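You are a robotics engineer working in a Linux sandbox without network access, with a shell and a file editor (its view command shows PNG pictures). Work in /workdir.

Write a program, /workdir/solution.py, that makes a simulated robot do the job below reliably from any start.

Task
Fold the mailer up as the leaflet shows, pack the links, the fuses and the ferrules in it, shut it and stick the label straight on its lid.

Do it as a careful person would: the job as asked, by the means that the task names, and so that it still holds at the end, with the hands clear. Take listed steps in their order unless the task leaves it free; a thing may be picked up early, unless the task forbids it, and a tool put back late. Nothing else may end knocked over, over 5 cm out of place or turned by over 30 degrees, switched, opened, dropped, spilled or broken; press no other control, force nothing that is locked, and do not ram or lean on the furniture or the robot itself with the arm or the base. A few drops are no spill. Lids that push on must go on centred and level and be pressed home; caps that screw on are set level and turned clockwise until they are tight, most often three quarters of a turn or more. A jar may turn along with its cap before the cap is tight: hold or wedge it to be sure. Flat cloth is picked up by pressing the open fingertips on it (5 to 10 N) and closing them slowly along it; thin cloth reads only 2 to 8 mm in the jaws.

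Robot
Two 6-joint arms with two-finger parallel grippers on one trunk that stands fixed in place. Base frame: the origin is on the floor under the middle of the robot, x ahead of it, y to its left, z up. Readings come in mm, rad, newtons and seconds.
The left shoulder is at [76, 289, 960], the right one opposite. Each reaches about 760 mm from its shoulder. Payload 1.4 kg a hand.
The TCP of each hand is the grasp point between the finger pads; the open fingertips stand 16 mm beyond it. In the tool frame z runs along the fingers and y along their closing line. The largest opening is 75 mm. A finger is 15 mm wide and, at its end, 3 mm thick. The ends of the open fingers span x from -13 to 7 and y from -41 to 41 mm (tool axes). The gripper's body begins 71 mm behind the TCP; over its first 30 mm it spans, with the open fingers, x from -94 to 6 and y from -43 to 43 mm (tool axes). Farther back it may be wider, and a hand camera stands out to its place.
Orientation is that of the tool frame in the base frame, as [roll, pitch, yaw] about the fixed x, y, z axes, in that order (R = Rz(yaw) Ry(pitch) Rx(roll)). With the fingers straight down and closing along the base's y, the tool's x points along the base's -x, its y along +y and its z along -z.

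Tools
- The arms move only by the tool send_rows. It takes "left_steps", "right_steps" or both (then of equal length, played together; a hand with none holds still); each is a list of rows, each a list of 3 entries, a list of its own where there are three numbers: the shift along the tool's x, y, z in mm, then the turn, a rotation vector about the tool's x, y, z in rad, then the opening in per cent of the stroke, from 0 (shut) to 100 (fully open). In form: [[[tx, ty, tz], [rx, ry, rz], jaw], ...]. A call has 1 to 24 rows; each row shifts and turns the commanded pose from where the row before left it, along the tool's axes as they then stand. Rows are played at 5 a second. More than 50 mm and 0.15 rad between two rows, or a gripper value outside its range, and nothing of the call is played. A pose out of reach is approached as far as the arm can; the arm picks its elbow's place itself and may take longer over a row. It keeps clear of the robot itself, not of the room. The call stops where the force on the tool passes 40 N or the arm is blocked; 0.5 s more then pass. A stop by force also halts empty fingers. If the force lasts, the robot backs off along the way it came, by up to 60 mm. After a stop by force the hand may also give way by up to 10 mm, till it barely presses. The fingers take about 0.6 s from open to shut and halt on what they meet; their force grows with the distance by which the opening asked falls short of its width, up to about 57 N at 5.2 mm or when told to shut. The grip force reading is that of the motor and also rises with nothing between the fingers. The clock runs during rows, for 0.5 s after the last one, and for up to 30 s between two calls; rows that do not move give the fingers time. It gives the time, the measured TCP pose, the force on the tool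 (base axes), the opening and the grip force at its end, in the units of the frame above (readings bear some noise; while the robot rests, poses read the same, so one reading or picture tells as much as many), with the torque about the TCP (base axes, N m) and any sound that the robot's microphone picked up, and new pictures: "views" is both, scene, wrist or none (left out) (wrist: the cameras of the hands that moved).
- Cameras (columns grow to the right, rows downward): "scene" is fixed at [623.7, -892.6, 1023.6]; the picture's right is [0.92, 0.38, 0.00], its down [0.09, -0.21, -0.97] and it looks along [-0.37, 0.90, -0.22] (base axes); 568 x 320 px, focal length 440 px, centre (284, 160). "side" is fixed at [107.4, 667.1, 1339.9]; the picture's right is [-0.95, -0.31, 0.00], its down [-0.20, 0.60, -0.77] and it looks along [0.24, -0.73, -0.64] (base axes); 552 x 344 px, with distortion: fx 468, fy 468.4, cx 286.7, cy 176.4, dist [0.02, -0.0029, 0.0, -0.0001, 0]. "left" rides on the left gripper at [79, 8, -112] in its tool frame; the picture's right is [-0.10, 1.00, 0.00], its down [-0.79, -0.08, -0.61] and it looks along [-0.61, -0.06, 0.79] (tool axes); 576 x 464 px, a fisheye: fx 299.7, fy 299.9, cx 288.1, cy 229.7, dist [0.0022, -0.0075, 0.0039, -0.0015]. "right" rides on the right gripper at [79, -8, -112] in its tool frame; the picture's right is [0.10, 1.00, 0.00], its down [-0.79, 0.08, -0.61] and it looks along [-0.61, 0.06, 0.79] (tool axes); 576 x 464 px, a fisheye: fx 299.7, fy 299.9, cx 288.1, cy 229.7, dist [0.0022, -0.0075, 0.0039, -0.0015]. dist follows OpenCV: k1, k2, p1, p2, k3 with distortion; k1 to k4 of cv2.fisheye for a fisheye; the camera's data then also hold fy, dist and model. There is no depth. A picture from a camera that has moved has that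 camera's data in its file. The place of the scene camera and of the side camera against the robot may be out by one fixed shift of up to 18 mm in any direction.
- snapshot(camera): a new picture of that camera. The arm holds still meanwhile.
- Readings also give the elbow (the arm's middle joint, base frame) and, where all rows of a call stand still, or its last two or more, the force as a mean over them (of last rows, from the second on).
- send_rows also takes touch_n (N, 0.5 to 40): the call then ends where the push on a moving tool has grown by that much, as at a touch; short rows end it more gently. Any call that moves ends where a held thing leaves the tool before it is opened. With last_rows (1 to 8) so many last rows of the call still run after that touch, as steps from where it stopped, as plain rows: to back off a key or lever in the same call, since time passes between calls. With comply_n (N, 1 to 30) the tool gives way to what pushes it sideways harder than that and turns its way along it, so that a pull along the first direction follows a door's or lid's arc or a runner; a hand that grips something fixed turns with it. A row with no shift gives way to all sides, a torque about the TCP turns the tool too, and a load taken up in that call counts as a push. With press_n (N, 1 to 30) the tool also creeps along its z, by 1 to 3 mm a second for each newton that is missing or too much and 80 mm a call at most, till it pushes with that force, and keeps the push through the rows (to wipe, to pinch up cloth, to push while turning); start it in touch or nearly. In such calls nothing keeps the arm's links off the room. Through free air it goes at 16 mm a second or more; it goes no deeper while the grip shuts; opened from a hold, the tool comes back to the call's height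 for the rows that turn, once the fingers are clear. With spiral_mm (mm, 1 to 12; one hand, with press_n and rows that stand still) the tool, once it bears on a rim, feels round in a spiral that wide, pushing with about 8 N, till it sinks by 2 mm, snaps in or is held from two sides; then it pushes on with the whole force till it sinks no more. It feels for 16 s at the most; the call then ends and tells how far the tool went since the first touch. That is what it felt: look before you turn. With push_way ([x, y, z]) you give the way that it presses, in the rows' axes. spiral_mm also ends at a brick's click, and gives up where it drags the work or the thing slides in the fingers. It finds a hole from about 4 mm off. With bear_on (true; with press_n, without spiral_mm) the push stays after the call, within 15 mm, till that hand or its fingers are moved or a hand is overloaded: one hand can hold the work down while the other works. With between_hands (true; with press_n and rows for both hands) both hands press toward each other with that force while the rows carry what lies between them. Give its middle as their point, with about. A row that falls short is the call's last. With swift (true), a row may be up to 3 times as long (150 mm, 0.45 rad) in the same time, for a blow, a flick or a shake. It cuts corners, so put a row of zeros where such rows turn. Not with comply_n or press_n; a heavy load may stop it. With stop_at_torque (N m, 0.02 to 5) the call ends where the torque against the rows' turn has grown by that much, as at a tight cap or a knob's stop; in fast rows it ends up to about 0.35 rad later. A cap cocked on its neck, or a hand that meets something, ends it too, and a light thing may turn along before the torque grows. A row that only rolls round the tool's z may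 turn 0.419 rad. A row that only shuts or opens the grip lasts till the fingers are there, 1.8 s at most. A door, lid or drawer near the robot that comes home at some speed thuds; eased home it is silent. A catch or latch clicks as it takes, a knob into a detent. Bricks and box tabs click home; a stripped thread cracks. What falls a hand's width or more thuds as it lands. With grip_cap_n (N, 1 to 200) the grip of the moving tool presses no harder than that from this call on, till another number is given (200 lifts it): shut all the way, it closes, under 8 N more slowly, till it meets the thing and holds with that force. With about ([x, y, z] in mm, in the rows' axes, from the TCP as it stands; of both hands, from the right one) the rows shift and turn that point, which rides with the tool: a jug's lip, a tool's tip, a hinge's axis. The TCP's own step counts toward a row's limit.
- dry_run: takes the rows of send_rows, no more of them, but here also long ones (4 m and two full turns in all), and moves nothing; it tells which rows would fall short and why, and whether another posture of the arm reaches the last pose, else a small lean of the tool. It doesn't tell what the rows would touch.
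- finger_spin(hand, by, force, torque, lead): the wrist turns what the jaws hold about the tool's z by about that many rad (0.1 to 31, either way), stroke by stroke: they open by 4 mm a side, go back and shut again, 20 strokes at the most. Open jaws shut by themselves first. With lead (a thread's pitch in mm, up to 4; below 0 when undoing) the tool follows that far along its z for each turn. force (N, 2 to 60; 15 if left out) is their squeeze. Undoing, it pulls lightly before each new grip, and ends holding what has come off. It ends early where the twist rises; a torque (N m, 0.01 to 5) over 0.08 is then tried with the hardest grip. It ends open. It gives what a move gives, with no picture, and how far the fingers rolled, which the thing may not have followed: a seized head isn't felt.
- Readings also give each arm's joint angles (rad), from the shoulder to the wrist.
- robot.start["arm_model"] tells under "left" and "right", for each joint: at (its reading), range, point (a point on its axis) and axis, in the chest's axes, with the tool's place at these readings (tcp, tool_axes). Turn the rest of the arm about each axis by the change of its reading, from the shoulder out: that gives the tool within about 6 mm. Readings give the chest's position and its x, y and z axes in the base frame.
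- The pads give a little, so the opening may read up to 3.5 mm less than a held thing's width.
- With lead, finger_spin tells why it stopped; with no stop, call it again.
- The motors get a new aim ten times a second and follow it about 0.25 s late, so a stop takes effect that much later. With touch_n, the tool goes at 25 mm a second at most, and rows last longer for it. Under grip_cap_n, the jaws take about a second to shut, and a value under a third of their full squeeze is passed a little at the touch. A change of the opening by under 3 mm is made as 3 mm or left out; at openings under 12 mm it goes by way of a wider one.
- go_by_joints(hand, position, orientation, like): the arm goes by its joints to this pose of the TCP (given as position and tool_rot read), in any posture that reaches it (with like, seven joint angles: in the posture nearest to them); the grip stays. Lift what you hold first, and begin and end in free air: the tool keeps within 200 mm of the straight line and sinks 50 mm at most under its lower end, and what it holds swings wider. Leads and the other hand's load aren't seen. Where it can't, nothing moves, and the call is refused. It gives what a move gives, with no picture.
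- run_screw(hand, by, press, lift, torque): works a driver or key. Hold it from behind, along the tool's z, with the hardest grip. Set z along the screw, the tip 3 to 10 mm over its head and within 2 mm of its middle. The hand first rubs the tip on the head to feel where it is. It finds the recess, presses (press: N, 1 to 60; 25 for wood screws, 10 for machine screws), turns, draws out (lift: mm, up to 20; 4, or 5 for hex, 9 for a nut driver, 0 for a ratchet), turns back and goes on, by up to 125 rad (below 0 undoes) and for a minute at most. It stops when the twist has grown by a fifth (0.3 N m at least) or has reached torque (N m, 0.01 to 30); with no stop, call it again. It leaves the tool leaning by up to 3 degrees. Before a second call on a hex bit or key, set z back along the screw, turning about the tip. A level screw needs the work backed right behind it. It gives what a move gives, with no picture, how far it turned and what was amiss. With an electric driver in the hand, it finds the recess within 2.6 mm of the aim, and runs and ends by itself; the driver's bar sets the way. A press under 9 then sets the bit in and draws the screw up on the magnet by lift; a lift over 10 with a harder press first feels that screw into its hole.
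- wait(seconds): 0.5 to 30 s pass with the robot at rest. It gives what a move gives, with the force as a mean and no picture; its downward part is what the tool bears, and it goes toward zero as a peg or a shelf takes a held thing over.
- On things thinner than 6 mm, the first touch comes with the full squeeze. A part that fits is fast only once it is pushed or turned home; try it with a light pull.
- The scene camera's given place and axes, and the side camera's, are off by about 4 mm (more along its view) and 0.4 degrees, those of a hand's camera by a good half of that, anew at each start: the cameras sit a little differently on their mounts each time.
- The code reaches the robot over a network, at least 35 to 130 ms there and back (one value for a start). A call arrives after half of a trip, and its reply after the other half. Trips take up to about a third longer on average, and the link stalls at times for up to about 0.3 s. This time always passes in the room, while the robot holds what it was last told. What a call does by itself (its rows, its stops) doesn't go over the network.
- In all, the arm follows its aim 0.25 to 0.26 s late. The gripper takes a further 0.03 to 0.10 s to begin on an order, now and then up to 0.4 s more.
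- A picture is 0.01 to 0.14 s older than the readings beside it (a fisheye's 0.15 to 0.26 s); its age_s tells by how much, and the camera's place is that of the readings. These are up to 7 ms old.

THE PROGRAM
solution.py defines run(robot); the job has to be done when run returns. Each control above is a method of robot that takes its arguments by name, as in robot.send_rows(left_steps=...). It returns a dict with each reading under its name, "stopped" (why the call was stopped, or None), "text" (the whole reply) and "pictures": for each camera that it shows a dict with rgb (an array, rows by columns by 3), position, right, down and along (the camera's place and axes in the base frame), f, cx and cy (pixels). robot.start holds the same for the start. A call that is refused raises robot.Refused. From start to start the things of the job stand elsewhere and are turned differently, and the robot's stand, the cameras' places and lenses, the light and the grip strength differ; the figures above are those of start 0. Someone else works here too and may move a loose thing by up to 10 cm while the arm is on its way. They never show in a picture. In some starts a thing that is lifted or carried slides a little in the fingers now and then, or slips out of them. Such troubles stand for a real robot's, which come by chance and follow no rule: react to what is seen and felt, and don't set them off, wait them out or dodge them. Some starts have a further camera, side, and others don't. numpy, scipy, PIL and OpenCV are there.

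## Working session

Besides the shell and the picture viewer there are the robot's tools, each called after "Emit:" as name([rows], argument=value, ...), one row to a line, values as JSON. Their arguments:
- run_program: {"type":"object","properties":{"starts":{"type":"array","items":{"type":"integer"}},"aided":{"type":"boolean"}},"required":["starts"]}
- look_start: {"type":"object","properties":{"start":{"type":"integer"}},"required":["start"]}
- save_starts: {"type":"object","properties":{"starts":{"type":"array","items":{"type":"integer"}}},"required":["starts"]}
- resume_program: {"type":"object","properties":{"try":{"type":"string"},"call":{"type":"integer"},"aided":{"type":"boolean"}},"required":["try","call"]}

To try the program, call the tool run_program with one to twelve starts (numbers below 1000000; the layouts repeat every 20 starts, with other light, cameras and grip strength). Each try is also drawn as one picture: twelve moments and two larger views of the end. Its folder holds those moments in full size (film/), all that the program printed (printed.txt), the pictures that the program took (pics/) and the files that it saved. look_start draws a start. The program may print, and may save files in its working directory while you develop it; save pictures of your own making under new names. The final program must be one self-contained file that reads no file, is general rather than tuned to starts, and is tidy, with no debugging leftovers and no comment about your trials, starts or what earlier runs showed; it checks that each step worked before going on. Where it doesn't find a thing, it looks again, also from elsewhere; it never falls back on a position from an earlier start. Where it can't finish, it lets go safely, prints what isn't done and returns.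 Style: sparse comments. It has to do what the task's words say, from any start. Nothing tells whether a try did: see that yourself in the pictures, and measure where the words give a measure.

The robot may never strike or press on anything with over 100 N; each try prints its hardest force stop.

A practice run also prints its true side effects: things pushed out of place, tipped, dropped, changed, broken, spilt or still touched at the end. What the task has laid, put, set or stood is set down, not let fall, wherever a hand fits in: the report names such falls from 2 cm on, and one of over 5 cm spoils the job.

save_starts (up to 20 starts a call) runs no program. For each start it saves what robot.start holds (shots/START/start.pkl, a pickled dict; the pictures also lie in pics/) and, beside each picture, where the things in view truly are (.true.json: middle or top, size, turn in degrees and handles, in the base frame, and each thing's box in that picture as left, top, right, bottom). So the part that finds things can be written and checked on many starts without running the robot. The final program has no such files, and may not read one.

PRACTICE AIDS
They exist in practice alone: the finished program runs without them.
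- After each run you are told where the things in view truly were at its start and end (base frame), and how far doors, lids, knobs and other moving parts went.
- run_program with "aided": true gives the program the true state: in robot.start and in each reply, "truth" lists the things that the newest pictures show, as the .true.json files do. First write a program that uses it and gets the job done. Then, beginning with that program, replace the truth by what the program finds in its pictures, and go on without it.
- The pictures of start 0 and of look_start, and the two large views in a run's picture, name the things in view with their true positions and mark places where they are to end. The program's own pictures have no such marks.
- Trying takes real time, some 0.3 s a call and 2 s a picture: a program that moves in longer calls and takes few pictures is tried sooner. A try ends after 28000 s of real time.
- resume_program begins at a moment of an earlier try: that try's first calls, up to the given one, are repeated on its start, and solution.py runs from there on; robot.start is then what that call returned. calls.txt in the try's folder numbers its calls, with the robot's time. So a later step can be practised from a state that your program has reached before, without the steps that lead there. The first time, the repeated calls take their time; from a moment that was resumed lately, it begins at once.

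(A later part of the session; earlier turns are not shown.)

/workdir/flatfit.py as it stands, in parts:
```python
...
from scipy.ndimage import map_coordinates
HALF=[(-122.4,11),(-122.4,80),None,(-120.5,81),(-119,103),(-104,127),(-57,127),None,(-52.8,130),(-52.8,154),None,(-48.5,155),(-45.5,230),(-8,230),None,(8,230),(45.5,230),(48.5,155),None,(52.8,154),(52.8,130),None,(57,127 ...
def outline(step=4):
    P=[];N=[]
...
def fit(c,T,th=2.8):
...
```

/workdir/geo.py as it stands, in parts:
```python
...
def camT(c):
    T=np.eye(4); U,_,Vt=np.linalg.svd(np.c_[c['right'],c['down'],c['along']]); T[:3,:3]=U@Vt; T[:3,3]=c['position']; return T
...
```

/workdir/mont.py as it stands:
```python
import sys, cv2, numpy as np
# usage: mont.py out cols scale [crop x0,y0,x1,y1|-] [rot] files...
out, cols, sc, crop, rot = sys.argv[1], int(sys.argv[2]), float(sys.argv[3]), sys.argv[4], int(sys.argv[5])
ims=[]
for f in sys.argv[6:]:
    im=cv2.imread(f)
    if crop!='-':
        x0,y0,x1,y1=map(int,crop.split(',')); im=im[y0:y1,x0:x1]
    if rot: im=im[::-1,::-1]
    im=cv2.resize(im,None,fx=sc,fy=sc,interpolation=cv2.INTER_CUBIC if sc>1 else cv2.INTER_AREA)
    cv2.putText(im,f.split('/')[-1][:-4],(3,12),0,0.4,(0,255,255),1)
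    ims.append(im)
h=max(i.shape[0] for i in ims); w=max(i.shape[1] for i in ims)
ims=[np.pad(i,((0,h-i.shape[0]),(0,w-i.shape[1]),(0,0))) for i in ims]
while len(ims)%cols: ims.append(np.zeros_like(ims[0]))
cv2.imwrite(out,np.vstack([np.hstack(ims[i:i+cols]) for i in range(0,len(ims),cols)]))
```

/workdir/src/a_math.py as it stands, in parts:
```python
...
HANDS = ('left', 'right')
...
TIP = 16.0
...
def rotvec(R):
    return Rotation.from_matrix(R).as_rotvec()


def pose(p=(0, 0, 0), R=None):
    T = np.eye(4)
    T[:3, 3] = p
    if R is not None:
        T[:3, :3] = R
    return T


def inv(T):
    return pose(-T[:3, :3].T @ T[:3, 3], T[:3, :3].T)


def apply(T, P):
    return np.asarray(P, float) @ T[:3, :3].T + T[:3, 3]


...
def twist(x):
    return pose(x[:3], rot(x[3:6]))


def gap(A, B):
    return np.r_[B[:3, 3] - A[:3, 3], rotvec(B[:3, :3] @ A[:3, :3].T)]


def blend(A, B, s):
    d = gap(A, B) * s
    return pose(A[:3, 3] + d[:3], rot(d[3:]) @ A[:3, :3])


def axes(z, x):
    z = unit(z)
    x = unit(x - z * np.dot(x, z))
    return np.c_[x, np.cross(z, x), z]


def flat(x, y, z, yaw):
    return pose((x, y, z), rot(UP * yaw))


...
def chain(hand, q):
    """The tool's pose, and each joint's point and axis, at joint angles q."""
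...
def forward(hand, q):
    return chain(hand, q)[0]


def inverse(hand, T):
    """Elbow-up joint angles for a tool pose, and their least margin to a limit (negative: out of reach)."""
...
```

Emit:
run_program(starts=[5,16,3], aided=true)

```text
start 5: the program ran to its end; ended at 187 s after 80 calls; force stops 0; side effects: none; picture: runs/003_start5/film.png
truly, at the start (base frame, mm): mailer middle [351.0, 0.0, 721.0], turned -80.0 degrees; links middle [543.0, -144.0, 737.0], turned -4.0 degrees; mailer inside top [355.0, 1.0, 723.0], turned -80.0 degrees; fuses middle [537.0, -222.0, 737.0], turned -4.0 degrees; ferrules middle [531.0, -300.0, 737.0], turned -4.0 degrees; label middle [442.0, 405.0, 795.0], turned -91.0 degrees; mailer left front ear middle [249.0, 86.0, 721.0], turned to -0.0 degrees (shut 90.0, open 0.0); mailer left outer wall middle [330.0, 117.0, 721.0], turned to -0.0 degrees (shut 90.0, open 0.0); mailer front wall middle [266.0, -15.0, 721.0], turned to 0.0 degrees (shut 90.0, open 0.0); mailer left wall top middle [323.0, 156.0, 721.0], turned to -0.0 degrees (shut 90.0, open 0.0); mailer left inner wall middle [317.0, 193.0, 721.0], turned to -0.0 degrees (shut 90.0, open 0.0); mailer left back ear middle [417.0, 117.0, 721.0], turned to 0.0 degrees (shut 90.0, open 0.0); mailer back wall middle [437.0, 16.0, 721.0], turned to -0.0 degrees (shut 90.0, open 0.0); mailer right front ear middle [285.0, -116.0, 721.0], turned to -0.0 degrees (shut 90.0, open 0.0); mailer right outer wall middle [372.0, -117.0, 721.0], turned to -0.0 degrees (shut 90.0, open 0.0); mailer left lid wing middle [503.0, 127.0, 721.0], turned to 0.0 degrees (shut 90.0, open 0.0)
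truly, at the end (base frame, mm): mailer middle [351.0, 0.0, 721.0], turned -80.0 degrees; links middle [543.0, -144.0, 737.0], turned -4.0 degrees; mailer inside top [355.0, 1.0, 723.0], turned -80.0 degrees; fuses middle [537.0, -222.0, 737.0], turned -4.0 degrees; ferrules middle [531.0, -300.0, 737.0], turned -4.0 degrees; label middle [442.0, 405.0, 795.0], turned -91.0 degrees; label feeder middle [487.0, 404.0, 757.0], turned -91.0 degrees; mailer left inner wall middle [317.0, 193.0, 721.0], turned to -0.0 degrees (shut 90.0, open 0.0); mailer right inner wall middle [386.0, -192.0, 721.0], turned to -0.0 degrees (shut 90.0, open 0.0); mailer left wall top middle [323.0, 156.0, 721.0], turned to -0.0 degrees (shut 90.0, open 0.0); mailer right wall top middle [379.0, -155.0, 721.0], turned to -0.0 degrees (shut 90.0, open 0.0); spares board middle [529.0, -222.0, 724.0], turned -94.0 degrees; mailer left outer wall middle [330.0, 117.0, 721.0], turned to -0.0 degrees (shut 90.0, open 0.0); mailer right front ear middle [285.0, -116.0, 721.0], turned to -0.0 degrees (shut 90.0, open 0.0); mailer right outer wall middle [372.0, -117.0, 721.0], turned to -0.0 degrees (shut 90.0, open 0.0); mailer left back ear middle [417.0, 117.0, 721.0], turned to 0.0 degrees (shut 90.0, open 0.0)
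truly, parts that move: mailer left front ear turns from 90 (shut) to 0 (open) degrees: -0 at the start, -0 to -0 on the way, -0 at the end; mailer left outer wall turns from 90 (shut) to 0 (open) degrees: -0 at the start, -0 to -0 on the way, -0 at the end; mailer front wall turns from 90 (shut) to 0 (open) degrees: 0 at the start, 0 to 0 on the way, 0 at the end; mailer left wall top turns from 90 (shut) to 0 (open) degrees: -0 at the start, -0 to -0 on the way, -0 at the end; mailer left inner wall turns from 90 (shut) to 0 (open) degrees: -0 at the start, -0 to -0 on the way, -0 at the end; mailer left back ear turns from 90 (shut) to 0 (open) degrees: 0 at the start, 0 to 0 on the way, 0 at the end; mailer back wall turns from 90 (shut) to 0 (open) degrees: -0 at the start, -0 to -0 on the way, -0 at the end; mailer right front ear turns from 90 (shut) to 0 (open) degrees: -0 at the start, -0 to -0 on the way, -0 at the end
[ 4.  9.  1. -0. -1. -2.] None 5.7 120.6
right [-189.   24.   60. -473. -758. -860.] [  1. -11.  -2.   9.   5.   4.] None 3.3 123.0
right [   69.  -345.   173.   350.    56. -1592.] [-4. 14. -6. -5. -1.  6.] None 4.4 126.6
right [  8.   4.  21. -26.   2.   8.] [ -3.  10. -10.   8.  -3.  -0.] None 0.9 127.4
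right [ -2. -10.  27. -16.  -0.  -2.] [-3. 17. -8.  8. -3. -1.] None 1.1 128.1
right [ 9.  3.  3. -7.  2.  9.] [-3. 14. -9. 10. -3. -4.] None 0.9 128.9
right [ -42. -155.  248.  -31.   21. 1742.] [ 4.  8. -1. -0. -1. -4.] None 5.2 133.1
right [ 588.  638. -977.  469.  464. -124.] [  1. -23.  29. -14.  -5.   6.] None 3.8 135.7
right [-563. -852. 1354. -679. -246. 1022.] [ 3.  9. -2.  2.  6. -5.] None 5.0 139.2
right [  381.   598. -1003.   476.    -9. -2922.] [ -4. -17.  20. -13.   2.   6.] None 3.0 146.1
right [  0.  21. -54.  33.   0.   0.] [ -3. -21.  25. -18.   2.   3.] None 1.2 146.9
right [-12.  -5.  16. -11.  -2. -12.] [  4. -16.  11.  -7.   4.   5.] None 0.8 147.6
right [-7.  4. -2. -2. -1. -7.] [  4. -16.  11.  -5.   6.   5.] None 1.0 148.4
right [ 193.  181.  -38. -286.  377. 1087.] [ -5. -24.  18.  -7.  -9. -12.] None 3.4 151.0
right [ -65. -476.  624. -130. -239.  100.] [ 2.  9.  3. -3.  3. -8.] None 3.1 152.8
right [-266.  429. -497.   59.  227. 1531.] [ 3. -6.  2. -2. -3. -6.] None 4.7 156.7
right [ -154.  -416.   722.  -455.  -468. -1826.] [ 3. 12. -2.  1.  7.  7.] None 5.5 160.7
right [-8. -9. 15. -6. -4. -7.] [1. 9. 1. 0. 4. 5.] None 1.0 161.5
right [-10.  16. -23.   8.  -4.  -9.] [ 2. -5. 16. -8.  6.  5.] None 1.3 162.2
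right [-4. -7. 13. -5. -2. -3.] [ 2.  2.  4. -3.  5.  6.] None 0.7 163.0
right [ 256.  491. -863.  792.  759. 1910.] [ -4. -16.  12.  -8.  -9. -12.] None 5.5 167.2
right [-141. -554.  916. -637. -624. -709.] [ 4.  7.  1.  2.  8. 10.] None 3.4 169.6
right [  48. -316.  532. -362.  372. 1000.] [-3. 10. -4.  4. -6. -8.] None 4.0 172.1
right [ -296.   938. -1660.  1128.  -748.  -394.] [  1. -17.  17. -11.   7.   6.] None 5.5 175.9
right [ -4. -29.  56. -25.  -0.  -4.] [ 2. 10.  7. -2.  7.  6.] None 0.9 176.7
right [  1. -31.  50. -19.   0.   1.] [ 1. 16. -5.  5.  7.  5.] None 0.8 177.5
right [ -5. -23.  41. -16.  -0.  -6.] [ 2. 14.  0.  0.  7.  6.] None 0.7 178.2
right [-465. -190.  679. -310. -378. -196.] [ 1. 11. -1. -0. 10.  5.] None 3.0 180.2
right [ 514. -366.  519. -943.  556.  212.] [-4. 12. -8.  8. -5. -8.] None 4.3 182.6
right [ -878.  -301.  -441.  1413.   152. -1801.] [  2.   3.  14. -12.  -5.   6.] None 3.9 186.6

start 16: the program ran to its end; ended at 191 s after 82 calls; force stops 0; side effects: none; picture: runs/003_start16/film.png
truly, at the start (base frame, mm): mailer middle [324.0, 10.0, 721.0], turned -87.0 degrees; links middle [565.0, -179.0, 737.0], turned -4.0 degrees; mailer inside top [328.0, 10.0, 723.0], turned -87.0 degrees; fuses middle [560.0, -257.0, 737.0], turned -4.0 degrees; ferrules middle [554.0, -334.0, 737.0], turned -4.0 degrees; label middle [441.0, 424.0, 795.0], turned -91.0 degrees; mailer left outer wall middle [318.0, 129.0, 721.0], turned to -0.0 degrees (shut 90.0, open 0.0); mailer left wall top middle [316.0, 168.0, 721.0], turned to -0.0 degrees (shut 90.0, open 0.0); mailer left back ear middle [404.0, 117.0, 721.0], turned to 0.0 degrees (shut 90.0, open 0.0); mailer left front ear middle [233.0, 109.0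, 721.0], turned to -0.0 degrees (shut 90.0, open 0.0); mailer left inner wall middle [314.0, 206.0, 721.0], turned to -0.0 degrees (shut 90.0, open 0.0); mailer back wall middle [411.0, 15.0, 721.0], turned to -0.0 degrees (shut 90.0, open 0.0); mailer front wall middle [237.0, 6.0, 721.0], turned to 0.0 degrees (shut 90.0, open 0.0); mailer left lid wing middle [491.0, 117.0, 721.0], turned to 0.0 degrees (shut 90.0, open 0.0); mailer lid middle [496.0, 19.0, 721.0], turned to -0.0 degrees (shut 90.0, open 0.0); mailer right outer wall middle [330.0, -109.0, 721.0], turned to -0.0 degrees (shut 90.0, open 0.0)
truly, at the end (base frame, mm): mailer middle [324.0, 10.0, 721.0], turned -87.0 degrees; links middle [565.0, -179.0, 737.0], turned -4.0 degrees; mailer inside top [328.0, 10.0, 723.0], turned -87.0 degrees; fuses middle [560.0, -257.0, 737.0], turned -4.0 degrees; ferrules middle [554.0, -334.0, 737.0], turned -4.0 degrees; label middle [441.0, 424.0, 795.0], turned -91.0 degrees; label feeder middle [486.0, 423.0, 757.0], turned -91.0 degrees; mailer left inner wall middle [314.0, 206.0, 721.0], turned to -0.0 degrees (shut 90.0, open 0.0); mailer right inner wall middle [333.0, -185.0, 721.0], turned to -0.0 degrees (shut 90.0, open 0.0); mailer left wall top middle [316.0, 168.0, 721.0], turned to -0.0 degrees (shut 90.0, open 0.0); mailer right wall top middle [332.0, -147.0, 721.0], turned to -0.0 degrees (shut 90.0, open 0.0); mailer left outer wall middle [318.0, 129.0, 721.0], turned to -0.0 degrees (shut 90.0, open 0.0); spares board middle [552.0, -256.0, 724.0], turned -94.0 degrees; mailer left front ear middle [233.0, 109.0, 721.0], turned to -0.0 degrees (shut 90.0, open 0.0); mailer left back ear middle [404.0, 117.0, 721.0], turned to 0.0 degrees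 (shut 90.0, open 0.0); mailer right outer wall middle [330.0, -109.0, 721.0], turned to -0.0 degrees (shut 90.0, open 0.0)
truly, parts that move: mailer left outer wall turns from 90 (shut) to 0 (open) degrees: -0 at the start, -0 to -0 on the way, -0 at the end; mailer left wall top turns from 90 (shut) to 0 (open) degrees: -0 at the start, -0 to -0 on the way, -0 at the end; mailer left back ear turns from 90 (shut) to 0 (open) degrees: 0 at the start, 0 to 0 on the way, 0 at the end; mailer left front ear turns from 90 (shut) to 0 (open) degrees: -0 at the start, -0 to -0 on the way, -0 at the end; mailer left inner wall turns from 90 (shut) to 0 (open) degrees: -0 at the start, -0 to -0 on the way, -0 at the end; mailer back wall turns from 90 (shut) to 0 (open) degrees: -0 at the start, -0 to -0 on the way, -0 at the end; mailer front wall turns from 90 (shut) to 0 (open) degrees: 0 at the start, 0 to 0 on the way, 0 at the end; mailer left lid wing turns from 90 (shut) to 0 (open) degrees: 0 at the start, 0 to 0 on the way, 0 at the end
22.6
right [-220.  266. -356.   73.  -44. 1119.] [  3. -12.   8.  -4.   8.  -3.] None 3.9 125.6
right [ 214. -157.  -42.   45.  461.  669.] [-3. 10. 11. -6. -5. -2.] None 3.2 127.8
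right [  3.   5. -11.   6.   0.   3.] [-4.  7. 17. -8. -5. -1.] None 0.9 128.6
right [ -2.  13. -21.   9.  -0.  -2.] [-2. -6. 14. -7. -5.  1.] None 0.9 129.3
right [-7.  5. -6.  3. -1. -7.] [ 1. -9. 14. -9. -4.  6.] None 0.9 130.1
right [ 694.  111.  220.    7.  625. -568.] [ -4.  -7. -10.   2. -11.   9.] None 4.3 133.5
right [-179. -701.  702. -530. -250.  -19.] [  4.  15. -11.   5.   7.   1.] None 3.7 135.5
right [-531.  385. -521.  204. -611. -721.] [  2. -15.  11.  -4.  13.  10.] None 3.4 137.4
right [  38.  303. -383.  279.  395. 2703.] [ -4. -13.  13.  -5.  -7.  -5.] None 2.8 143.6
right [-4. -7.  8. -1. -0. -4.] [-2. -8.  6. -6. -6. -3.] None 0.9 144.4
right [ -8.   4. -17.  14.  -1.  -8.] [ 3. -9. 16. -6. -6.  0.] None 0.8 145.1
right [ -1. -23.  45. -21.  -0.  -1.] [ 3. 10.  1. -0. -6.  2.] None 0.8 145.9
right [ -57.  199. -231.  309. -188. -608.] [  4. -23.  26. -14.   9.   7.] None 3.5 147.7
right [  -49.  -690.  1365. -1190.  -243.   614.] [-1. 13. -5.  5.  9. -6.] None 4.3 150.8
right [ 327.  187.  161. -916.  293.  117.] [-4. -5. -3.  3. -5. -0.] None 3.6 153.2
right [  65. -297. -356. 1367.  287.  291.] [  1.  11.  10. -13.  -5.  -2.] None 4.2 156.5
right [-17.  10.  -6.  -5.  -3. -17.] [10.  1. 11. -8. -2.  8.] None 0.8 157.2
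right [-30. -23.  23.  -1.  -6. -29.] [ 8.  7. -7. -4.  4.  9.] None 0.8 158.0
right [  9.  12. -10.  -2.   2.   9.] [ 1. -5.  3. -3.  2. -0.] None 0.8 158.8
right [  -54.   641.  -875.   449.   -90. -1372.] [  3. -17.  17.  -6.  10.   6.] None 4.8 162.0
right [-185. -227.  482.  -86. -259. 1189.] [ 3.  9.  1. -2.  9. -2.] None 4.5 165.2
right [ 2.930e+02  1.230e+02 -3.780e+02 -1.940e+02  1.000e+00 -1.332e+03] [ -6. -14.   9.   5.   1.   3.] None 5.5 169.2
right [   36.   155.  -267.   477.  -210. -1832.] [ -5. -14.   9.  -5.   8.   8.] None 6.3 173.3
right [ -7. -11.   5.  10.   1.  -7.] [ 2. -5.  4. -7.  8. 11.] None 0.8 174.1
right [-2. -6.  2.  5.  0. -2.] [ 1.  1.  2. -8.  7.  7.] None 1.0 174.9
right [-14.  11. -22.  19.   2. -16.] [ 5. -8. 18. -7.  6.  9.] None 0.9 175.7
right [-152. -652.  888. -588.  333. 3006.] [-0.  9. -6.  9. -9. -8.] None 3.3 182.5
right [ -107.   465.  -604.    15.  -264. -2519.] [  3. -11.  11.  -1.   9.   8.] None 7.0 187.7
right [-804. -541.  257.  639.  432.  605.] [ 2.  3. -3.  2. -7. -5.] None 3.2 191.3

start 3: the program ran to its end; ended at 178 s after 82 calls; force stops 0; side effects: none; picture: runs/003_start3/film.png
truly, at the start (base frame, mm): mailer middle [246.0, 37.0, 721.0], turned -104.0 degrees; links middle [511.0, -176.0, 737.0], turned -8.0 degrees; mailer inside top [250.0, 36.0, 723.0], turned -104.0 degrees; fuses middle [501.0, -253.0, 737.0], turned -8.0 degrees; ferrules middle [490.0, -331.0, 737.0], turned -8.0 degrees; label middle [377.0, 401.0, 795.0], turned -88.0 degrees; mailer left back ear middle [354.0, 115.0, 721.0], turned to 0.0 degrees (shut 90.0, open 0.0); mailer left outer wall middle [275.0, 152.0, 721.0], turned to -0.0 degrees (shut 90.0, open 0.0); mailer left wall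 top middle [285.0, 190.0, 721.0], turned to -0.0 degrees (shut 90.0, open 0.0); mailer back wall middle [330.0, 15.0, 721.0], turned to -0.0 degrees (shut 90.0, open 0.0); mailer left inner wall middle [294.0, 226.0, 721.0], turned to -0.0 degrees (shut 90.0, open 0.0); mailer left lid wing middle [436.0, 89.0, 721.0], turned to 0.0 degrees (shut 90.0, open 0.0); mailer left front ear middle [188.0, 157.0, 721.0], turned to -0.0 degrees (shut 90.0, open 0.0); mailer lid middle [413.0, -6.0, 721.0], turned to -0.0 degrees (shut 90.0, open 0.0); mailer front wall middle [162.0, 58.0, 721.0], turned to 0.0 degrees (shut 90.0, open 0.0); mailer right back ear middle [303.0, -84.0, 721.0], turned to 0.0 degrees (shut 90.0, open 0.0)
truly, at the end (base frame, mm): mailer middle [246.0, 37.0, 721.0], turned -104.0 degrees; links middle [511.0, -176.0, 737.0], turned -8.0 degrees; mailer inside top [250.0, 36.0, 723.0], turned -104.0 degrees; fuses middle [501.0, -253.0, 737.0], turned -8.0 degrees; ferrules middle [490.0, -331.0, 737.0], turned -8.0 degrees; label middle [377.0, 401.0, 795.0], turned -88.0 degrees; label feeder middle [422.0, 403.0, 757.0], turned -88.0 degrees; mailer left inner wall middle [294.0, 226.0, 721.0], turned to -0.0 degrees (shut 90.0, open 0.0); mailer left wall top middle [285.0, 190.0, 721.0], turned to -0.0 degrees (shut 90.0, open 0.0); spares board middle [493.0, -252.0, 724.0], turned -98.0 degrees; mailer left outer wall middle [275.0, 152.0, 721.0], turned to -0.0 degrees (shut 90.0, open 0.0); mailer left front ear middle [188.0, 157.0, 721.0], turned to -0.0 degrees (shut 90.0, open 0.0); mailer right inner wall middle [197.0, -153.0, 721.0], turned to 0.0 degrees (shut 90.0, open 0.0); mailer left back ear middle [354.0, 115.0, 721.0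], turned to 0.0 degrees (shut 90.0, open 0.0); mailer right wall top middle [206.0, -116.0, 721.0], turned to 0.0 degrees (shut 90.0, open 0.0); mailer right lid wing middle [388.0, -101.0, 721.0], turned to 0.0 degrees (shut 90.0, open 0.0)
truly, parts that move: mailer left back ear turns from 90 (shut) to 0 (open) degrees: 0 at the start, 0 to 0 on the way, 0 at the end; mailer left outer wall turns from 90 (shut) to 0 (open) degrees: -0 at the start, -0 to -0 on the way, -0 at the end; mailer left wall top turns from 90 (shut) to 0 (open) degrees: -0 at the start, -0 to -0 on the way, -0 at the end; mailer back wall turns from 90 (shut) to 0 (open) degrees: -0 at the start, -0 to -0 on the way, -0 at the end; mailer left inner wall turns from 90 (shut) to 0 (open) degrees: -0 at the start, -0 to -0 on the way, -0 at the end; mailer left lid wing turns from 90 (shut) to 0 (open) degrees: 0 at the start, 0 to 0 on the way, 0 at the end; mailer left front ear turns from 90 (shut) to 0 (open) degrees: -0 at the start, -0 to -0 on the way, -0 at the end; mailer lid turns from 90 (shut) to 0 (open) degrees: -0 at the start, -0 to -0 on the way, -0 at the end
] None 5.6 117.7
right [-182.  421. -652.  343. -232. -597.] [  3. -16.  14.  -9.   3.   8.] None 3.4 119.5
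right [-435. -687. 1172. -800. -160.  995.] [ 3. 16. -8.  2.  7. -6.] None 4.0 122.8
right [ -1. -13.  13.   0.  -0.  -1.] [ 2. 15. -7.  1.  7. -5.] None 0.7 123.6
right [ 11.  11.  -8. -10.   2.  12.] [-3.  6.  0.  4.  6. -9.] None 1.0 124.4
right [ -1. -22.  10.  13.  -0.  -1.] [ -4.  17. -10.  -3.   6.  -8.] None 1.0 125.3
right [ 561.  510. -861.  435.  930. -283.] [ -0. -12.   6.   2.  -6.   7.] None 3.7 128.1
right [ 191.   90. -167.  129. -206. -664.] [ -4. -12.   9.  -9.   4.   0.] None 3.4 130.5
right [ 152. -736.  771.  -56.  164. 1799.] [-2.  8. -4.  4. -1. -1.] None 4.8 134.6
right [-428.  367. -435. -227. -358. -525.] [ 0. -3.  3.  1.  6. -0.] None 3.4 136.4
right [  0. -21.  28.  -8.   0.   0.] [ -2.  18. -16.   6.   5.  -1.] None 0.9 137.2
right [  1.   7. -14.   6.   0.   1.] [-1. 10. -3. -0.  5.  1.] None 0.8 138.1
right [ -7. -16.  25.  -8.  -2.  -7.] [  1.  22. -17.   8.   6.   1.] None 1.2 138.9
right [-292.  215.  163.  224. -487. -156.] [  4. -12.  -1.  -4.   4.   5.] None 3.3 140.9
right [ -12. -183.  -14. -388.  234. -875.] [ 1. 13.  3.  0. -5.  6.] None 4.2 144.0
right [ 467.  -11.   60.  444.  251. 1852.] [-4. 10. -8. -5. -5. -6.] None 5.6 148.0
right [ -284.   -74.  -125.   -90.  -290. -2967.] [ 6. 11.  3.  3.  9.  2.] None 2.9 154.7
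right [  5.  13. -26.  11.   1.   6.] [ 2. -2.  7. -1.  8. -2.] None 1.0 155.5
right [ -0. -11.  25. -14.  -0.  -0.] [  1.  10. -11.   5.   8.  -2.] None 0.7 156.3
right [ -2.  14. -11.  -3.  -0.  -2.] [ 3. -4. -0.  6.  8. -2.] None 0.7 157.2
right [ 312.  536. -739.  268.  390.  438.] [ -5. -10.   1.   2.  -7.  -7.] None 3.6 159.2
right [ -12. -244.  294.   47. -157. 1328.] [ 4. 13. -3. -2. 10. -5.] None 3.9 162.4
right [-245.  -28.   62. -156.   66.  922.] [ 2. 15. -5. 13. -6. -7.] None 4.2 165.3
right [  98. -154.  460. -360.  -98.  -77.] [ -6.  19. -15.  10.   8.   8.] None 2.6 166.9
right [  6.  28. -27.  -1.   1.   6.] [-4. -6.  2.  7.  7.  3.] None 1.0 167.7
right [  4.  13. -18.   5.   0.   4.] [-4. -8.  7.  3.  7. -1.] None 0.9 168.6
right [-16.   7.   7. -12.  -2. -16.] [ 5. -7.  1.  7.  8.  3.] None 0.8 169.4
right [ -431.  -259.   480.  -428.  -383. -1309.] [ 3. 13. -7.  4. 14.  6.] None 4.5 172.4
right [ 616.  226. -707.  505.  821.  813.] [ -4. -16.  18. -12.  -5.  -9.] None 3.6 174.7
right [-1268.  -404.   182.   518.  -336. -1487.] [ -1.  17. -12.  -3.   7.   4.] None 3.3 178.1
```

```bash
cd /workdir; python3 - <<'EOF'
import re
s=open('flatfit.py').read()
s=re.sub(r"HALF=.*\n","HALF=[(-122.4,11),(-122.4,80),None,(-120.5,81),(-119,103),(-104,127),(-57,127),None,(-52.8,130),(-52.8,154),None,(-48.5,155),(-45.5,230),(-8,230),None,(8,230),(45.5,230),(48.5,155),None,(52.8,154),(52.8,130),None,(57,127),(104,127),(119,103),None,(131,95),(142,111),(155,124),(167,134),(194,134),(216,73),None,(224,68),(268,66.5),(281,61),(287,47),(287,0)]\n",s,1)
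open('flatfit.py','w').write(s)
EOF
cat > calib1.py <<'EOF'
import flatfit, geo, pickle
exec(open('src/a_math.py').read())
np.set_printoptions(precision=2,suppress=True,linewidth=170)
out={}
for s in (5,16,3):
    M,log=pickle.load(open(f'runs/003_start{s}/log.pkl','rb')); M[2,3]=722.8
    D=[]
    for l in log:
        if l['pic'] is None: continue
        c=l['pic']; C=geo.camT(c); T,n,e=flatfit.fit(c,inv(C)@M)
        D.append(dict(l,pic=None,C=C,Tcm=T,n=n,e=e))
    out[s]=(M,D); print(s,[(int(d['n']),round(float(d['e']),2)) for d in D][::4])
pickle.dump(out,open('calib1.pkl','wb'))
EOF
python3 calib1.py; cat > calib2.py <<'EOF'
import pickle
from scipy.optimize import least_squares
exec(open('src/a_math.py').read())
np.set_printoptions(precision=2,suppress=True,linewidth=170)
out=pickle.load(open('calib1.pkl','rb'))
def grav(h,q):
    T,P,A=chain(h,q)
    ms=[(1,(P[1]+P[2])/2,1.3),(2,(P[2]+P[3])/2,1.0),(3,P[4],.45),(4,P[5],.4),(5,apply(T,(-40,0,-90)),.8)]
    return np.array([sum(np.cross((c-P[j])/1000,(0,0,-9.8*m))@A[j] for k,c,m in ms if k>=j) for j in range(6)])
for s,(M,D) in out.items():
  for h in HANDS:
    d=[x for x in D if x['h']==h and x['n']>120 and x['e']<.4]
    for x in d: x['qq']=inverse(h,x['T'])[0]; x['g']=grav(h,x['qq']); x['X']=inv(x['T'])@x['C']
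    print(s,h,len(d),'mount spread',np.std([x['X'][:3,3] for x in d],0))
    for mode in ('off','off+grav','off+grav+bl','off+grav+bl+scale'):
        def res(p,full=False):
            r=[]
            for x in d:
                q=x['qq']+p[:6]*.01
                if 'grav' in mode: q=q+p[6:12]*x['g']*.001
                if 'bl' in mode: q=q+p[12:18]*np.sign(x['qc']-x['q0'])*.001
                if 'scale' in mode: q=q+p[18:24]*(x['qq']-[0,.5,1.6,.8,1.57,0])*.001
                C=forward(h,q)@x['X']@twist(p[24:30]*[1,1,1,.01,.01,.01])
                Mm=M@flat(p[30],p[31],0,p[32]*.01)
                g=gap(C@pose((0,0,140)),Mm@inv(x['Tcm'])@pose((0,0,140))); r.append(np.r_[g[:3],g[3:]*200])
            if full: return np.array(r)
            return np.r_[np.ravel(r),p[:6]/4,p[6:24]/20,p[24:27]/2,p[27:30]/.4,p[30:]/.4]
        p=least_squares(res,np.zeros(33),loss='soft_l1').x
        print('  ',mode,np.sqrt((res(p,1)**2).mean(0)))
    print('     off',p[:6],'grav',p[6:12],'bl',p[12:18],'\n     sc',p[18:24],'mount',p[24:30])
EOF
python3 calib2.py
```

```text
5 [(232, 0.16), (231, 0.26), (197, 0.15), (206, 0.22), (230, 0.21), (228, 0.16), (190, 0.16), (142, 0.25), (214, 0.17), (159, 0.17), (183, 0.18)]
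16 [(197, 0.26), (143, 0.19), (222, 0.13), (199, 0.15), (157, 0.11), (189, 0.27), (189, 0.17), (243, 0.14), (284, 0.17), (177, 0.12), (215, 0.16)]
3 [(189, 0.15), (233, 0.17), (157, 0.21), (193, 0.18), (153, 0.21), (180, 0.15), (177, 0.14), (175, 0.23), (180, 0.15), (121, 0.2), (165, 0.17)]
5 left 22 mount spread [0.36 0.26 0.2 ]
   off [1.44 2.23 1.89 1.32 1.79 2.47]
   off+grav [1.15 1.96 1.89 1.35 1.31 2.45]
   off+grav+bl [1.15 1.63 1.77 0.87 1.17 1.16]
   off+grav+bl+scale [1.03 1.43 1.63 0.88 1.03 1.26]
     off [-2.4   1.69 -3.34  6.8  -2.24  4.5 ] grav [-0.    1.31 -0.87 16.89  2.43 -3.23] bl [-2.73 -2.93 -5.25 -4.31 -3.59 -8.74] 
     sc [-14.41   8.47  22.05  16.07  -4.79  -2.54] mount [-1.47 -0.11  1.77 -0.15 -0.19 -0.1 ]
5 right 22 mount spread [0.39 0.29 0.18]
   off [1.08 1.88 1.53 1.06 0.89 1.17]
   off+grav [0.92 1.7  1.43 1.02 0.77 1.17]
   off+grav+bl [0.62 0.8  1.34 0.92 0.68 0.6 ]
   off+grav+bl+scale [0.69 0.74 1.31 0.89 0.62 0.54]
     off [-0.68 -1.48  1.1  -0.85  0.09  0.56] grav [-0.    1.53  0.3   2.29 -2.8   0.41] bl [-2.92 -1.24 -5.37 -2.34 -1.86 -4.21] 
     sc [  2.97 -14.79  -3.52  -4.65   3.67  -1.25] mount [ 0.86  0.88  3.22 -0.21 -0.15 -0.16]
16 left 22 mount spread [0.15 0.25 0.16]
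   off [1.28 1.39 0.79 1.01 0.85 1.6 ]
   off+grav [1.26 1.49 0.76 0.79 0.76 1.6 ]
   off+grav+bl [1.01 1.02 0.62 0.64 0.76 0.88]
   off+grav+bl+scale [0.89 0.7  0.68 0.62 0.88 1.06]
     off [ 1.27  0.76 -3.84  3.72  4.82  0.26] grav [ 0.    1.51  2.94  9.16 -1.83 -1.4 ] bl [-4.04 -1.42 -1.36 -1.56 -1.78 -4.24] 
     sc [-16.15 -16.14   5.32   8.52  -3.13  -0.06] mount [-1.56 -0.44  2.73  0.07  0.03  0.1 ]
16 right 22 mount spread [0.23 0.2  0.17]
   off [0.88 1.54 1.56 0.87 1.15 1.91]
   off+grav [0.78 1.67 1.34 0.88 0.85 1.91]
   off+grav+bl [0.9  1.28 1.38 0.79 0.78 1.16]
   off+grav+bl+scale [0.73 1.06 1.46 0.83 0.95 1.01]
     off [-0.84  1.61  4.06 -5.44 -2.81 -3.86] grav [-0.   -4.03  0.08  7.58 -2.98  0.44] bl [-3.16  0.88 -0.75 -1.84 -1.15 -8.66] 
     sc [  8.79  14.53 -19.11  -6.63   0.04   1.83] mount [ 0.24 -0.5  -2.46  0.01  0.29  0.15]
3 left 21 mount spread [0.23 0.26 0.19]
   off [2.03 2.22 1.3  1.25 2.19 4.12]
   off+grav [1.79 2.18 1.31 1.24 1.55 4.1 ]
   off+grav+bl [1.61 1.67 1.31 1.1  1.03 2.15]
   off+grav+bl+scale [1.26 1.53 1.31 1.14 1.06 2.5 ]
     off [-1.57  0.84 -6.03  4.62 -2.6  -7.15] grav [ 0.    1.8   6.69 -2.44  3.3   0.38] bl [ -4.62  -2.02  -0.43  -1.66  -1.85 -15.69] 
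     sc [-20.19 -16.04   2.67 -11.63  -3.1    0.04] mount [ 0.9   1.79  0.15  0.35 -0.07 -0.06]
3 right 21 mount spread [0.26 0.19 0.19]
   off [2.39 1.52 1.07 1.29 1.66 1.66]
   off+grav [1.63 1.51 1.06 1.34 1.08 1.67]
   off+grav+bl [1.21 1.01 1.13 1.06 0.88 0.99]
   off+grav+bl+scale [1.12 0.99 1.2  1.08 0.83 0.83]
     off [-3.67  1.03 -4.19  5.18 -1.9   6.64] grav [0.   0.87 6.84 7.68 1.63 0.79] bl [-4.25 -0.99 -0.   -2.   -3.24 -6.41] 
     sc [-7.13  0.34  4.25  6.96 -1.44 -2.98] mount [-2.32  0.33 -2.73 -0.31 -0.36 -0.07]<stdin>:3: DeprecationWarning: 'count' is passed as positional argument
```

```bash
cd /workdir
cat > calib3.py <<'EOF'
import pickle
from scipy.optimize import least_squares
exec(open('src/a_math.py').read())
np.set_printoptions(precision=2,suppress=True,linewidth=170)
out=pickle.load(open('calib1.pkl','rb'))
def grav(h,q):
    T,P,A=chain(h,q)
    ms=[(1,(P[1]+P[2])/2,1.3),(2,(P[2]+P[3])/2,1.0),(3,P[4],.45),(4,P[5],.4),(5,apply(T,(-40,0,-90)),.8)]
    return np.array([sum(np.cross((c-P[j])/1000,(0,0,-9.8*m))@A[j] for k,c,m in ms if k>=j) for j in range(6)])
for s in (5,16,3):
  M,log=pickle.load(open(f'runs/003_start{s}/log.pkl','rb'))
  for h in HANDS:
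    L=[l for l in log if l['h']==h]
    e=np.array([inverse(h,l['T'])[0]-l['qc'] for l in L])*1000; d=np.array([l['qc']-l['q0'] for l in L]); g=np.array([grav(h,l['qc']) for l in L])
    txt=''
    for j in range(6):
        ok=abs(d[:,j])>.06; A=np.c_[np.ones(ok.sum()),-np.sign(d[ok,j]),g[ok,j],-np.sign(d[ok,j])*abs(g[ok,j])]
        A=A[:,[0,1,2,3] if j in(1,2) else [0,1]]
        x=np.linalg.lstsq(A,e[ok,j],rcond=None)[0]; txt+=f' {x.round(1)}~{(A@x-e[ok,j]).std():.1f}'
    print(s,h,txt)
print(g.mean(0),g.std(0))
cal={}
for s,(M,D) in out.items():
  for h in HANDS:
    d=[x for x in D if x['h']==h and x['n']>120 and x['e']<.4]
    for x in d: x['qq']=inverse(h,x['T'])[0]; x['X']=inv(x['T'])@x['C']
    def res(p):
        r=[]
        for x in d:
            q=x['qq']+p[:6]*.01+p[6:12]*np.sign(x['qc']-x['q0'])*.001
            C=forward(h,q)@x['X']@twist(p[12:18]*[1,1,1,.01,.01,.01])
            g=gap(C@pose((0,0,140)),M@inv(x['Tcm'])@pose((0,0,140))); r.append(np.r_[g[:3],g[3:]*200])
        return np.r_[np.ravel(r),p[:6]/4,p[6:12]/20,p[12:15]/2,p[15:18]/.4]
    p=least_squares(res,np.zeros(18),loss='soft_l1').x; cal[s,h]=(p[:6]*.01).round(4).tolist()
print(cal)
EOF
python3 calib3.py; python3 mont.py v/a.png 2 2.5 200,0,480,170 0 shots/7/pics/000_scene.png shots/9/pics/000_scene.png; python3 mont.py v/b.png 2 2.5 0,0,280,170 0 shots/0/pics/000_scene.png shots/3/pics/000_scene.png; python3 mont.py v/a.png 1 1 - 0 v/a.png v/b.png
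```

```text
5 left  [0.9 3.8]~1.1 [-5.1  9.4  0.7  0.5]~2.8 [-4.7 -0.3  0.6  1.2]~4.2 [2.2 4.1]~4.3 [-0.9  6.5]~3.2 [-0.9  4.3]~2.8
5 right  [-0.3  2.7]~1.6 [-0.1  0.3 -0.1  1.1]~4.6 [33.9 36.4 -4.9 -5.1]~6.5 [-4.6  6.2]~4.3 [0.2 5.9]~2.2 [-0.5  6.7]~3.0
16 left  [-0.4  3.9]~2.5 [-12.9  11.5   1.4   0.3]~3.8 [31.  38.7 -4.3 -5.5]~7.5 [-5.6  4.5]~5.6 [-2.1  9.1]~2.9 [-1.2  6.1]~3.7
16 right  [-0.4  3.1]~2.2 [ 7.7 -4.9 -0.7  1.7]~4.0 [20.7 14.4 -3.4 -0.9]~4.4 [-0.8  6.3]~5.0 [1.4 8.2]~2.5 [1.3 4.9]~3.0
3 left  [0.1 2.2]~1.6 [-0.6  3.4  0.3  0.9]~2.8 [ -0.2 -19.5   0.2   4.8]~5.1 [-0.   2.6]~3.9 [0.8 6.4]~2.3 [1. 6.]~2.6
3 right  [-0.4  2.4]~2.0 [0.6 5.1 0.1 0.8]~3.8 [15.9 14.3 -2.8 -1.2]~4.9 [-0.7  6. ]~4.9 [0.4 6.8]~2.7 [-0.7  4.7]~3.2
[ 0.    9.05  5.25  0.42  0.11 -0.01] [0.   1.68 0.49 0.37 0.17 0.01]
{(5, 'left'): [-0.0316, 0.0394, -0.0487, 0.0764, -0.0246, 0.0254], (5, 'right'): [-0.0056, -0.0014, 0.015, -0.0087, 0.0009, 0.0071], (16, 'left'): [0.0022, 0.0198, -0.0296, 0.0491, 0.0488, -0.0018], (16, 'right'): [-0.0058, -0.0256, 0.0434, -0.0517, -0.0282, -0.0335], (3, 'left'): [-0.0273, 0.0288, -0.0332, 0.0469, -0.0237, -0.0768], (3, 'right'): [-0.0322, 0.0427, -0.0512, 0.0802, -0.0159, 0.0328]}
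```

View /workdir/v/a.png

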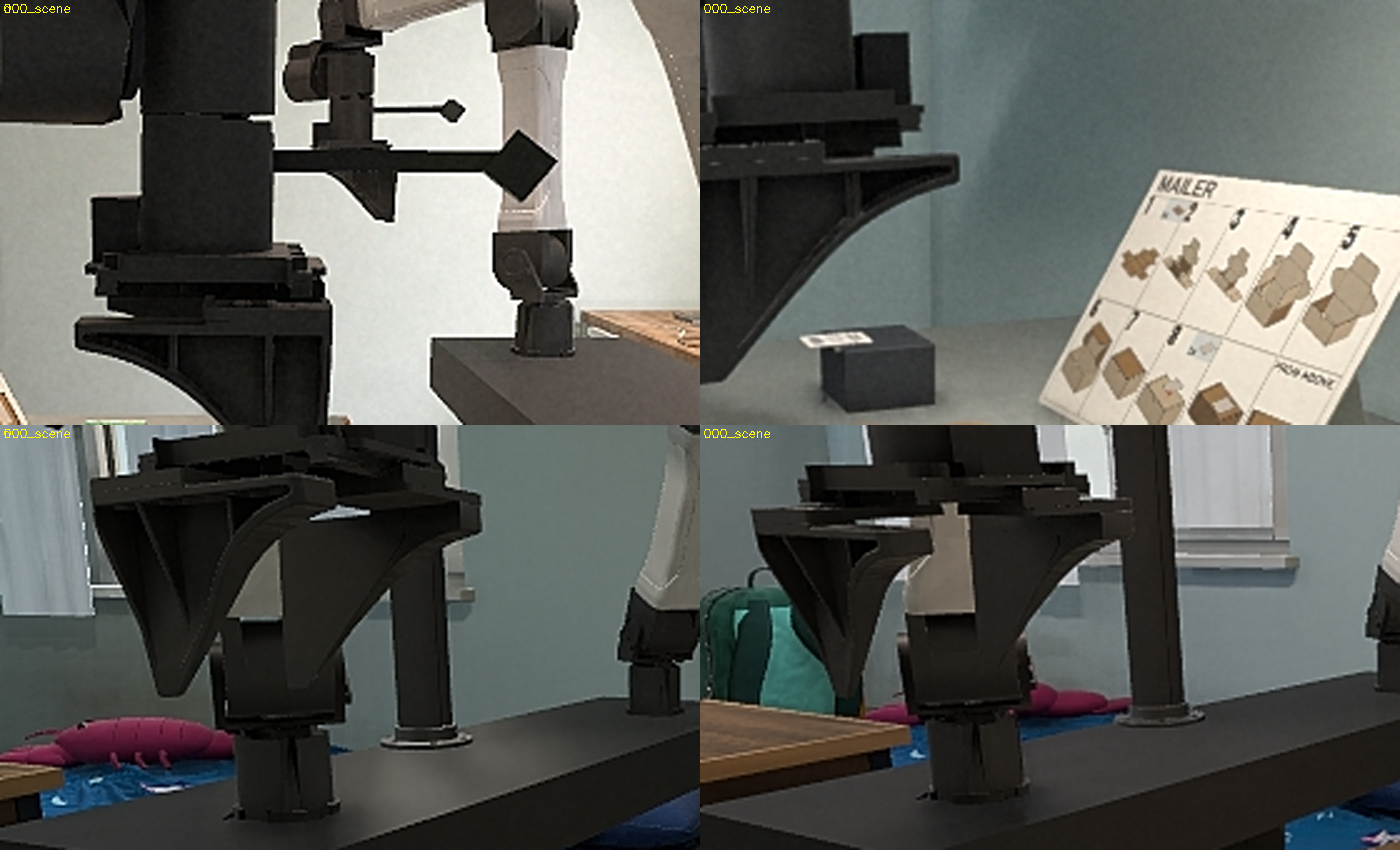

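```bash
cd /workdir; cat > x_rig.py <<'EOF'

import pickle, time
np.set_printoptions(precision=1,suppress=True,linewidth=170)
CAL={(5, 'left'): [-0.0316, 0.0394, -0.0487, 0.0764, -0.0246, 0.0254], (5, 'right'): [-0.0056, -0.0014, 0.015, -0.0087, 0.0009, 0.0071], (16, 'left'): [0.0022, 0.0198, -0.0296, 0.0491, 0.0488, -0.0018], (16, 'right'): [-0.0058, -0.0256, 0.0434, -0.0517, -0.0282, -0.0335]}
FRICTION=np.array([3,12,7,5,7,5.5])*1e-3
LOG=open('log.txt','w')
def log(*a): print(*a,file=LOG,flush=True)
def rd(r,h): return pose(r[h+'_position'],Rotation.from_euler('xyz',r[h+'_tool_rot']).as_matrix())
D=math.radians
def tipped(p,z,x,at=(0,0,TIP)):
    R=axes(z,x); return pose(np.asarray(p,float)-R@at,R)
def lean(az,t):
    "finger direction of a hand whose body leans by t degrees toward azimuth az"
    return np.array([-math.sin(D(t))*math.cos(D(az)),-math.sin(D(t))*math.sin(D(az)),-math.cos(D(t))])
def way(az): return np.array([math.cos(D(az)),math.sin(D(az)),0])
class Rig:
    def __init__(s,robot,start,state=None):
        s.robot=robot; s.off={h:np.array(CAL[start,h]) for h in HANDS}; s.r=robot.start
        s.cmd={h:rd(s.r,h) for h in HANDS}; s.jaw={h:75. for h in HANDS}; s.ff={h:np.zeros(6) for h in HANDS}
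        s.aim={h:s.tool(h) for h in HANDS}; s.n=0; s.states={}; s.things={}
        if state: s.__dict__.update(pickle.loads(state))
        s.note()
    def note(s):
        for t in s.r.get('truth',[]): s.things[t['name']]=t
        m=s.things['mailer']; s.M=flat(*m['centre'][:2],721.4,D(m['yaw']+90))
        s.states[s.n]=pickle.dumps({k:getattr(s,k) for k in ('cmd','jaw','ff','aim','n','things')}); pickle.dump(s.states,open('states.pkl','wb'))
    def q(s,h): return inverse(h,rd(s.r,h))[0]
    def tool(s,h): return forward(h,s.q(h)+s.off[h])
    def line(s,h,T,step=25,turn=.1,A=None):
        A=s.aim[h] if A is None else A; d=gap(A,T); n=int(max(np.linalg.norm(d[:3])/step,np.linalg.norm(d[3:])/turn))+1
        return [blend(A,T,(i+1)/n) for i in range(n)]
    def swing(s,h,T,step=35,turn=.1):
        q0=inverse(h,s.aim[h])[0]; q1=inverse(h,T)[0]; d=gap(s.aim[h],T)
        n=int(max(np.linalg.norm(d[:3])/step,np.linalg.norm(d[3:])/turn,abs(q1-q0).max()/turn))+1
        return [forward(h,q0+(q1-q0)*(i+1)/n) for i in range(n)]
    def via(s,h,*Ts,step=25,turn=.1):
        P=[]
        for T in Ts: P+=s.line(h,T,step,turn,P[-1] if P else None)
        return P
    def play(s,paths,jaw={},tag='',**kw):
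        n=max(len(p) for p in paths.values()); rows={}
        for h,P in paths.items():
            s.jaw[h]=jaw.get(h,s.jaw[h]); rows[h]=[]; last=s.q(h)*0+inverse(h,s.aim[h])[0]
            for T in P+[P[-1]]*(n-len(P)):
                q,m=inverse(h,T)
                if m<0: log('LIMIT',h,tag,q,m)
                s.ff[h]=np.clip(s.ff[h]+4*(q-last),-FRICTION,FRICTION); last=q
                C=forward(h,q-s.off[h]+s.ff[h]); E=inv(s.cmd[h])@C
                k=int(max(np.linalg.norm(E[:3,3])/49,np.linalg.norm(rotvec(E[:3,:3]))/.148))+1
                assert k==1,(h,tag,E)
                rows[h].append([list(E[:3,3]),list(rotvec(E[:3,:3])),s.jaw[h]/.75]); s.cmd[h]=C
            s.aim[h]=P[-1]
        for i in range(0,n,24):
            s.r=s.robot.send_rows(**{h+'_steps':rows[h][i:i+24] for h in paths},**{k:v for k,v in kw.items() if k!='views' or i+24>=n}); s.n+=1
            if s.r['stopped']: break
        s.note(); s.report(paths,tag)
    def report(s,hands,tag):
        Mi=inv(s.M); txt=f'{s.n} {tag}'
        for h in hands:
            txt+=f" {h[0]} tip {apply(Mi@s.tool(h),(0,0,TIP))} err {Mi[:3,:3]@gap(s.aim[h],s.tool(h))[:3]} F {np.array(s.r[h+'_force'])} w {s.r[h+'_gripper_width']}"
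        extra=[l for l in s.r['text'].split('\n') if not l.startswith(('left','right','clock','chest'))]
        m=s.things['mailer']
        log(txt,s.r['stopped'] or '',*extra); log('      ',m['centre'],m['yaw'],m['tilt'],{t['name'][7:].replace('left ','L').replace('right ','R').replace(' wall',''):round(t['now']) for t in s.r['truth'] if 'now' in t and abs(t['now'])>.6})
    def snap(s,cam):
        s.r=s.robot.snapshot(camera=cam); s.n+=1; s.note(); s.report([],'snap '+cam)
EOF
cat > build.py <<'EOF'
import sys, pickle
# build.py experiment.py [run call]
src=open('src/a_math.py').read()+open('x_rig.py').read()
st=None
if len(sys.argv)>2: st=pickle.load(open(f'runs/{sys.argv[2]}/states.pkl','rb'))[int(sys.argv[3])]
open('solution.py','w').write(src+f'\nSTATE={st!r}\n'+open(sys.argv[1]).read())
EOF
cat > e1.py <<'EOF'
def run(robot):
    g=Rig(robot,5,STATE); M=g.M; L,R=HANDS
    g.play({L:g.swing(L,tipped((330,60,900),(0,-1,-.25),(0,0,-1))),R:g.swing(R,tipped((330,-70,830),(0,0,-1),(-1,0,0)))},{R:0},views='wrist')
    g.play({R:g.swing(R,tipped((330,-70,830),(0,0,-1),(0,-1,0)))}); g.snap(L)
    g.play({R:g.swing(R,tipped((330,-70,830),(0,0,-1),(0,-1,0)))},{R:75}); g.snap(L)
    hold=lambda z: M@tipped((0,10,z),lean(-90,30),way(-90))
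    scoop=lambda v,z,t=25: M@tipped((0,v,z),lean(90,t),way(180),(0,20,TIP))
    g.play({L:g.swing(L,scoop(242,80))},{L:40})
    g.play({R:g.via(R,hold(40)),L:g.via(L,scoop(242,20))},{R:0},views='wrist')
    g.play({R:g.via(R,hold(-12),step=8),L:g.via(L,scoop(242,-6),step=5)},tag='down',views='wrist')
    g.play({L:g.via(L,scoop(224,-6),step=3)},tag='push',views='wrist')
    g.play({L:g.via(L,scoop(222,12),step=3)},tag='lift',views='both')
    g.play({L:g.via(L,scoop(210,30),step=4)},tag='lift',views='both')
    g.play({L:g.via(L,scoop(180,50),step=6)},tag='lift',views='both')
    g.play({L:g.via(L,scoop(250,70),step=10)},tag='off',views='both')
EOF
python3 build.py e1.py
```

```text
(no output)
```

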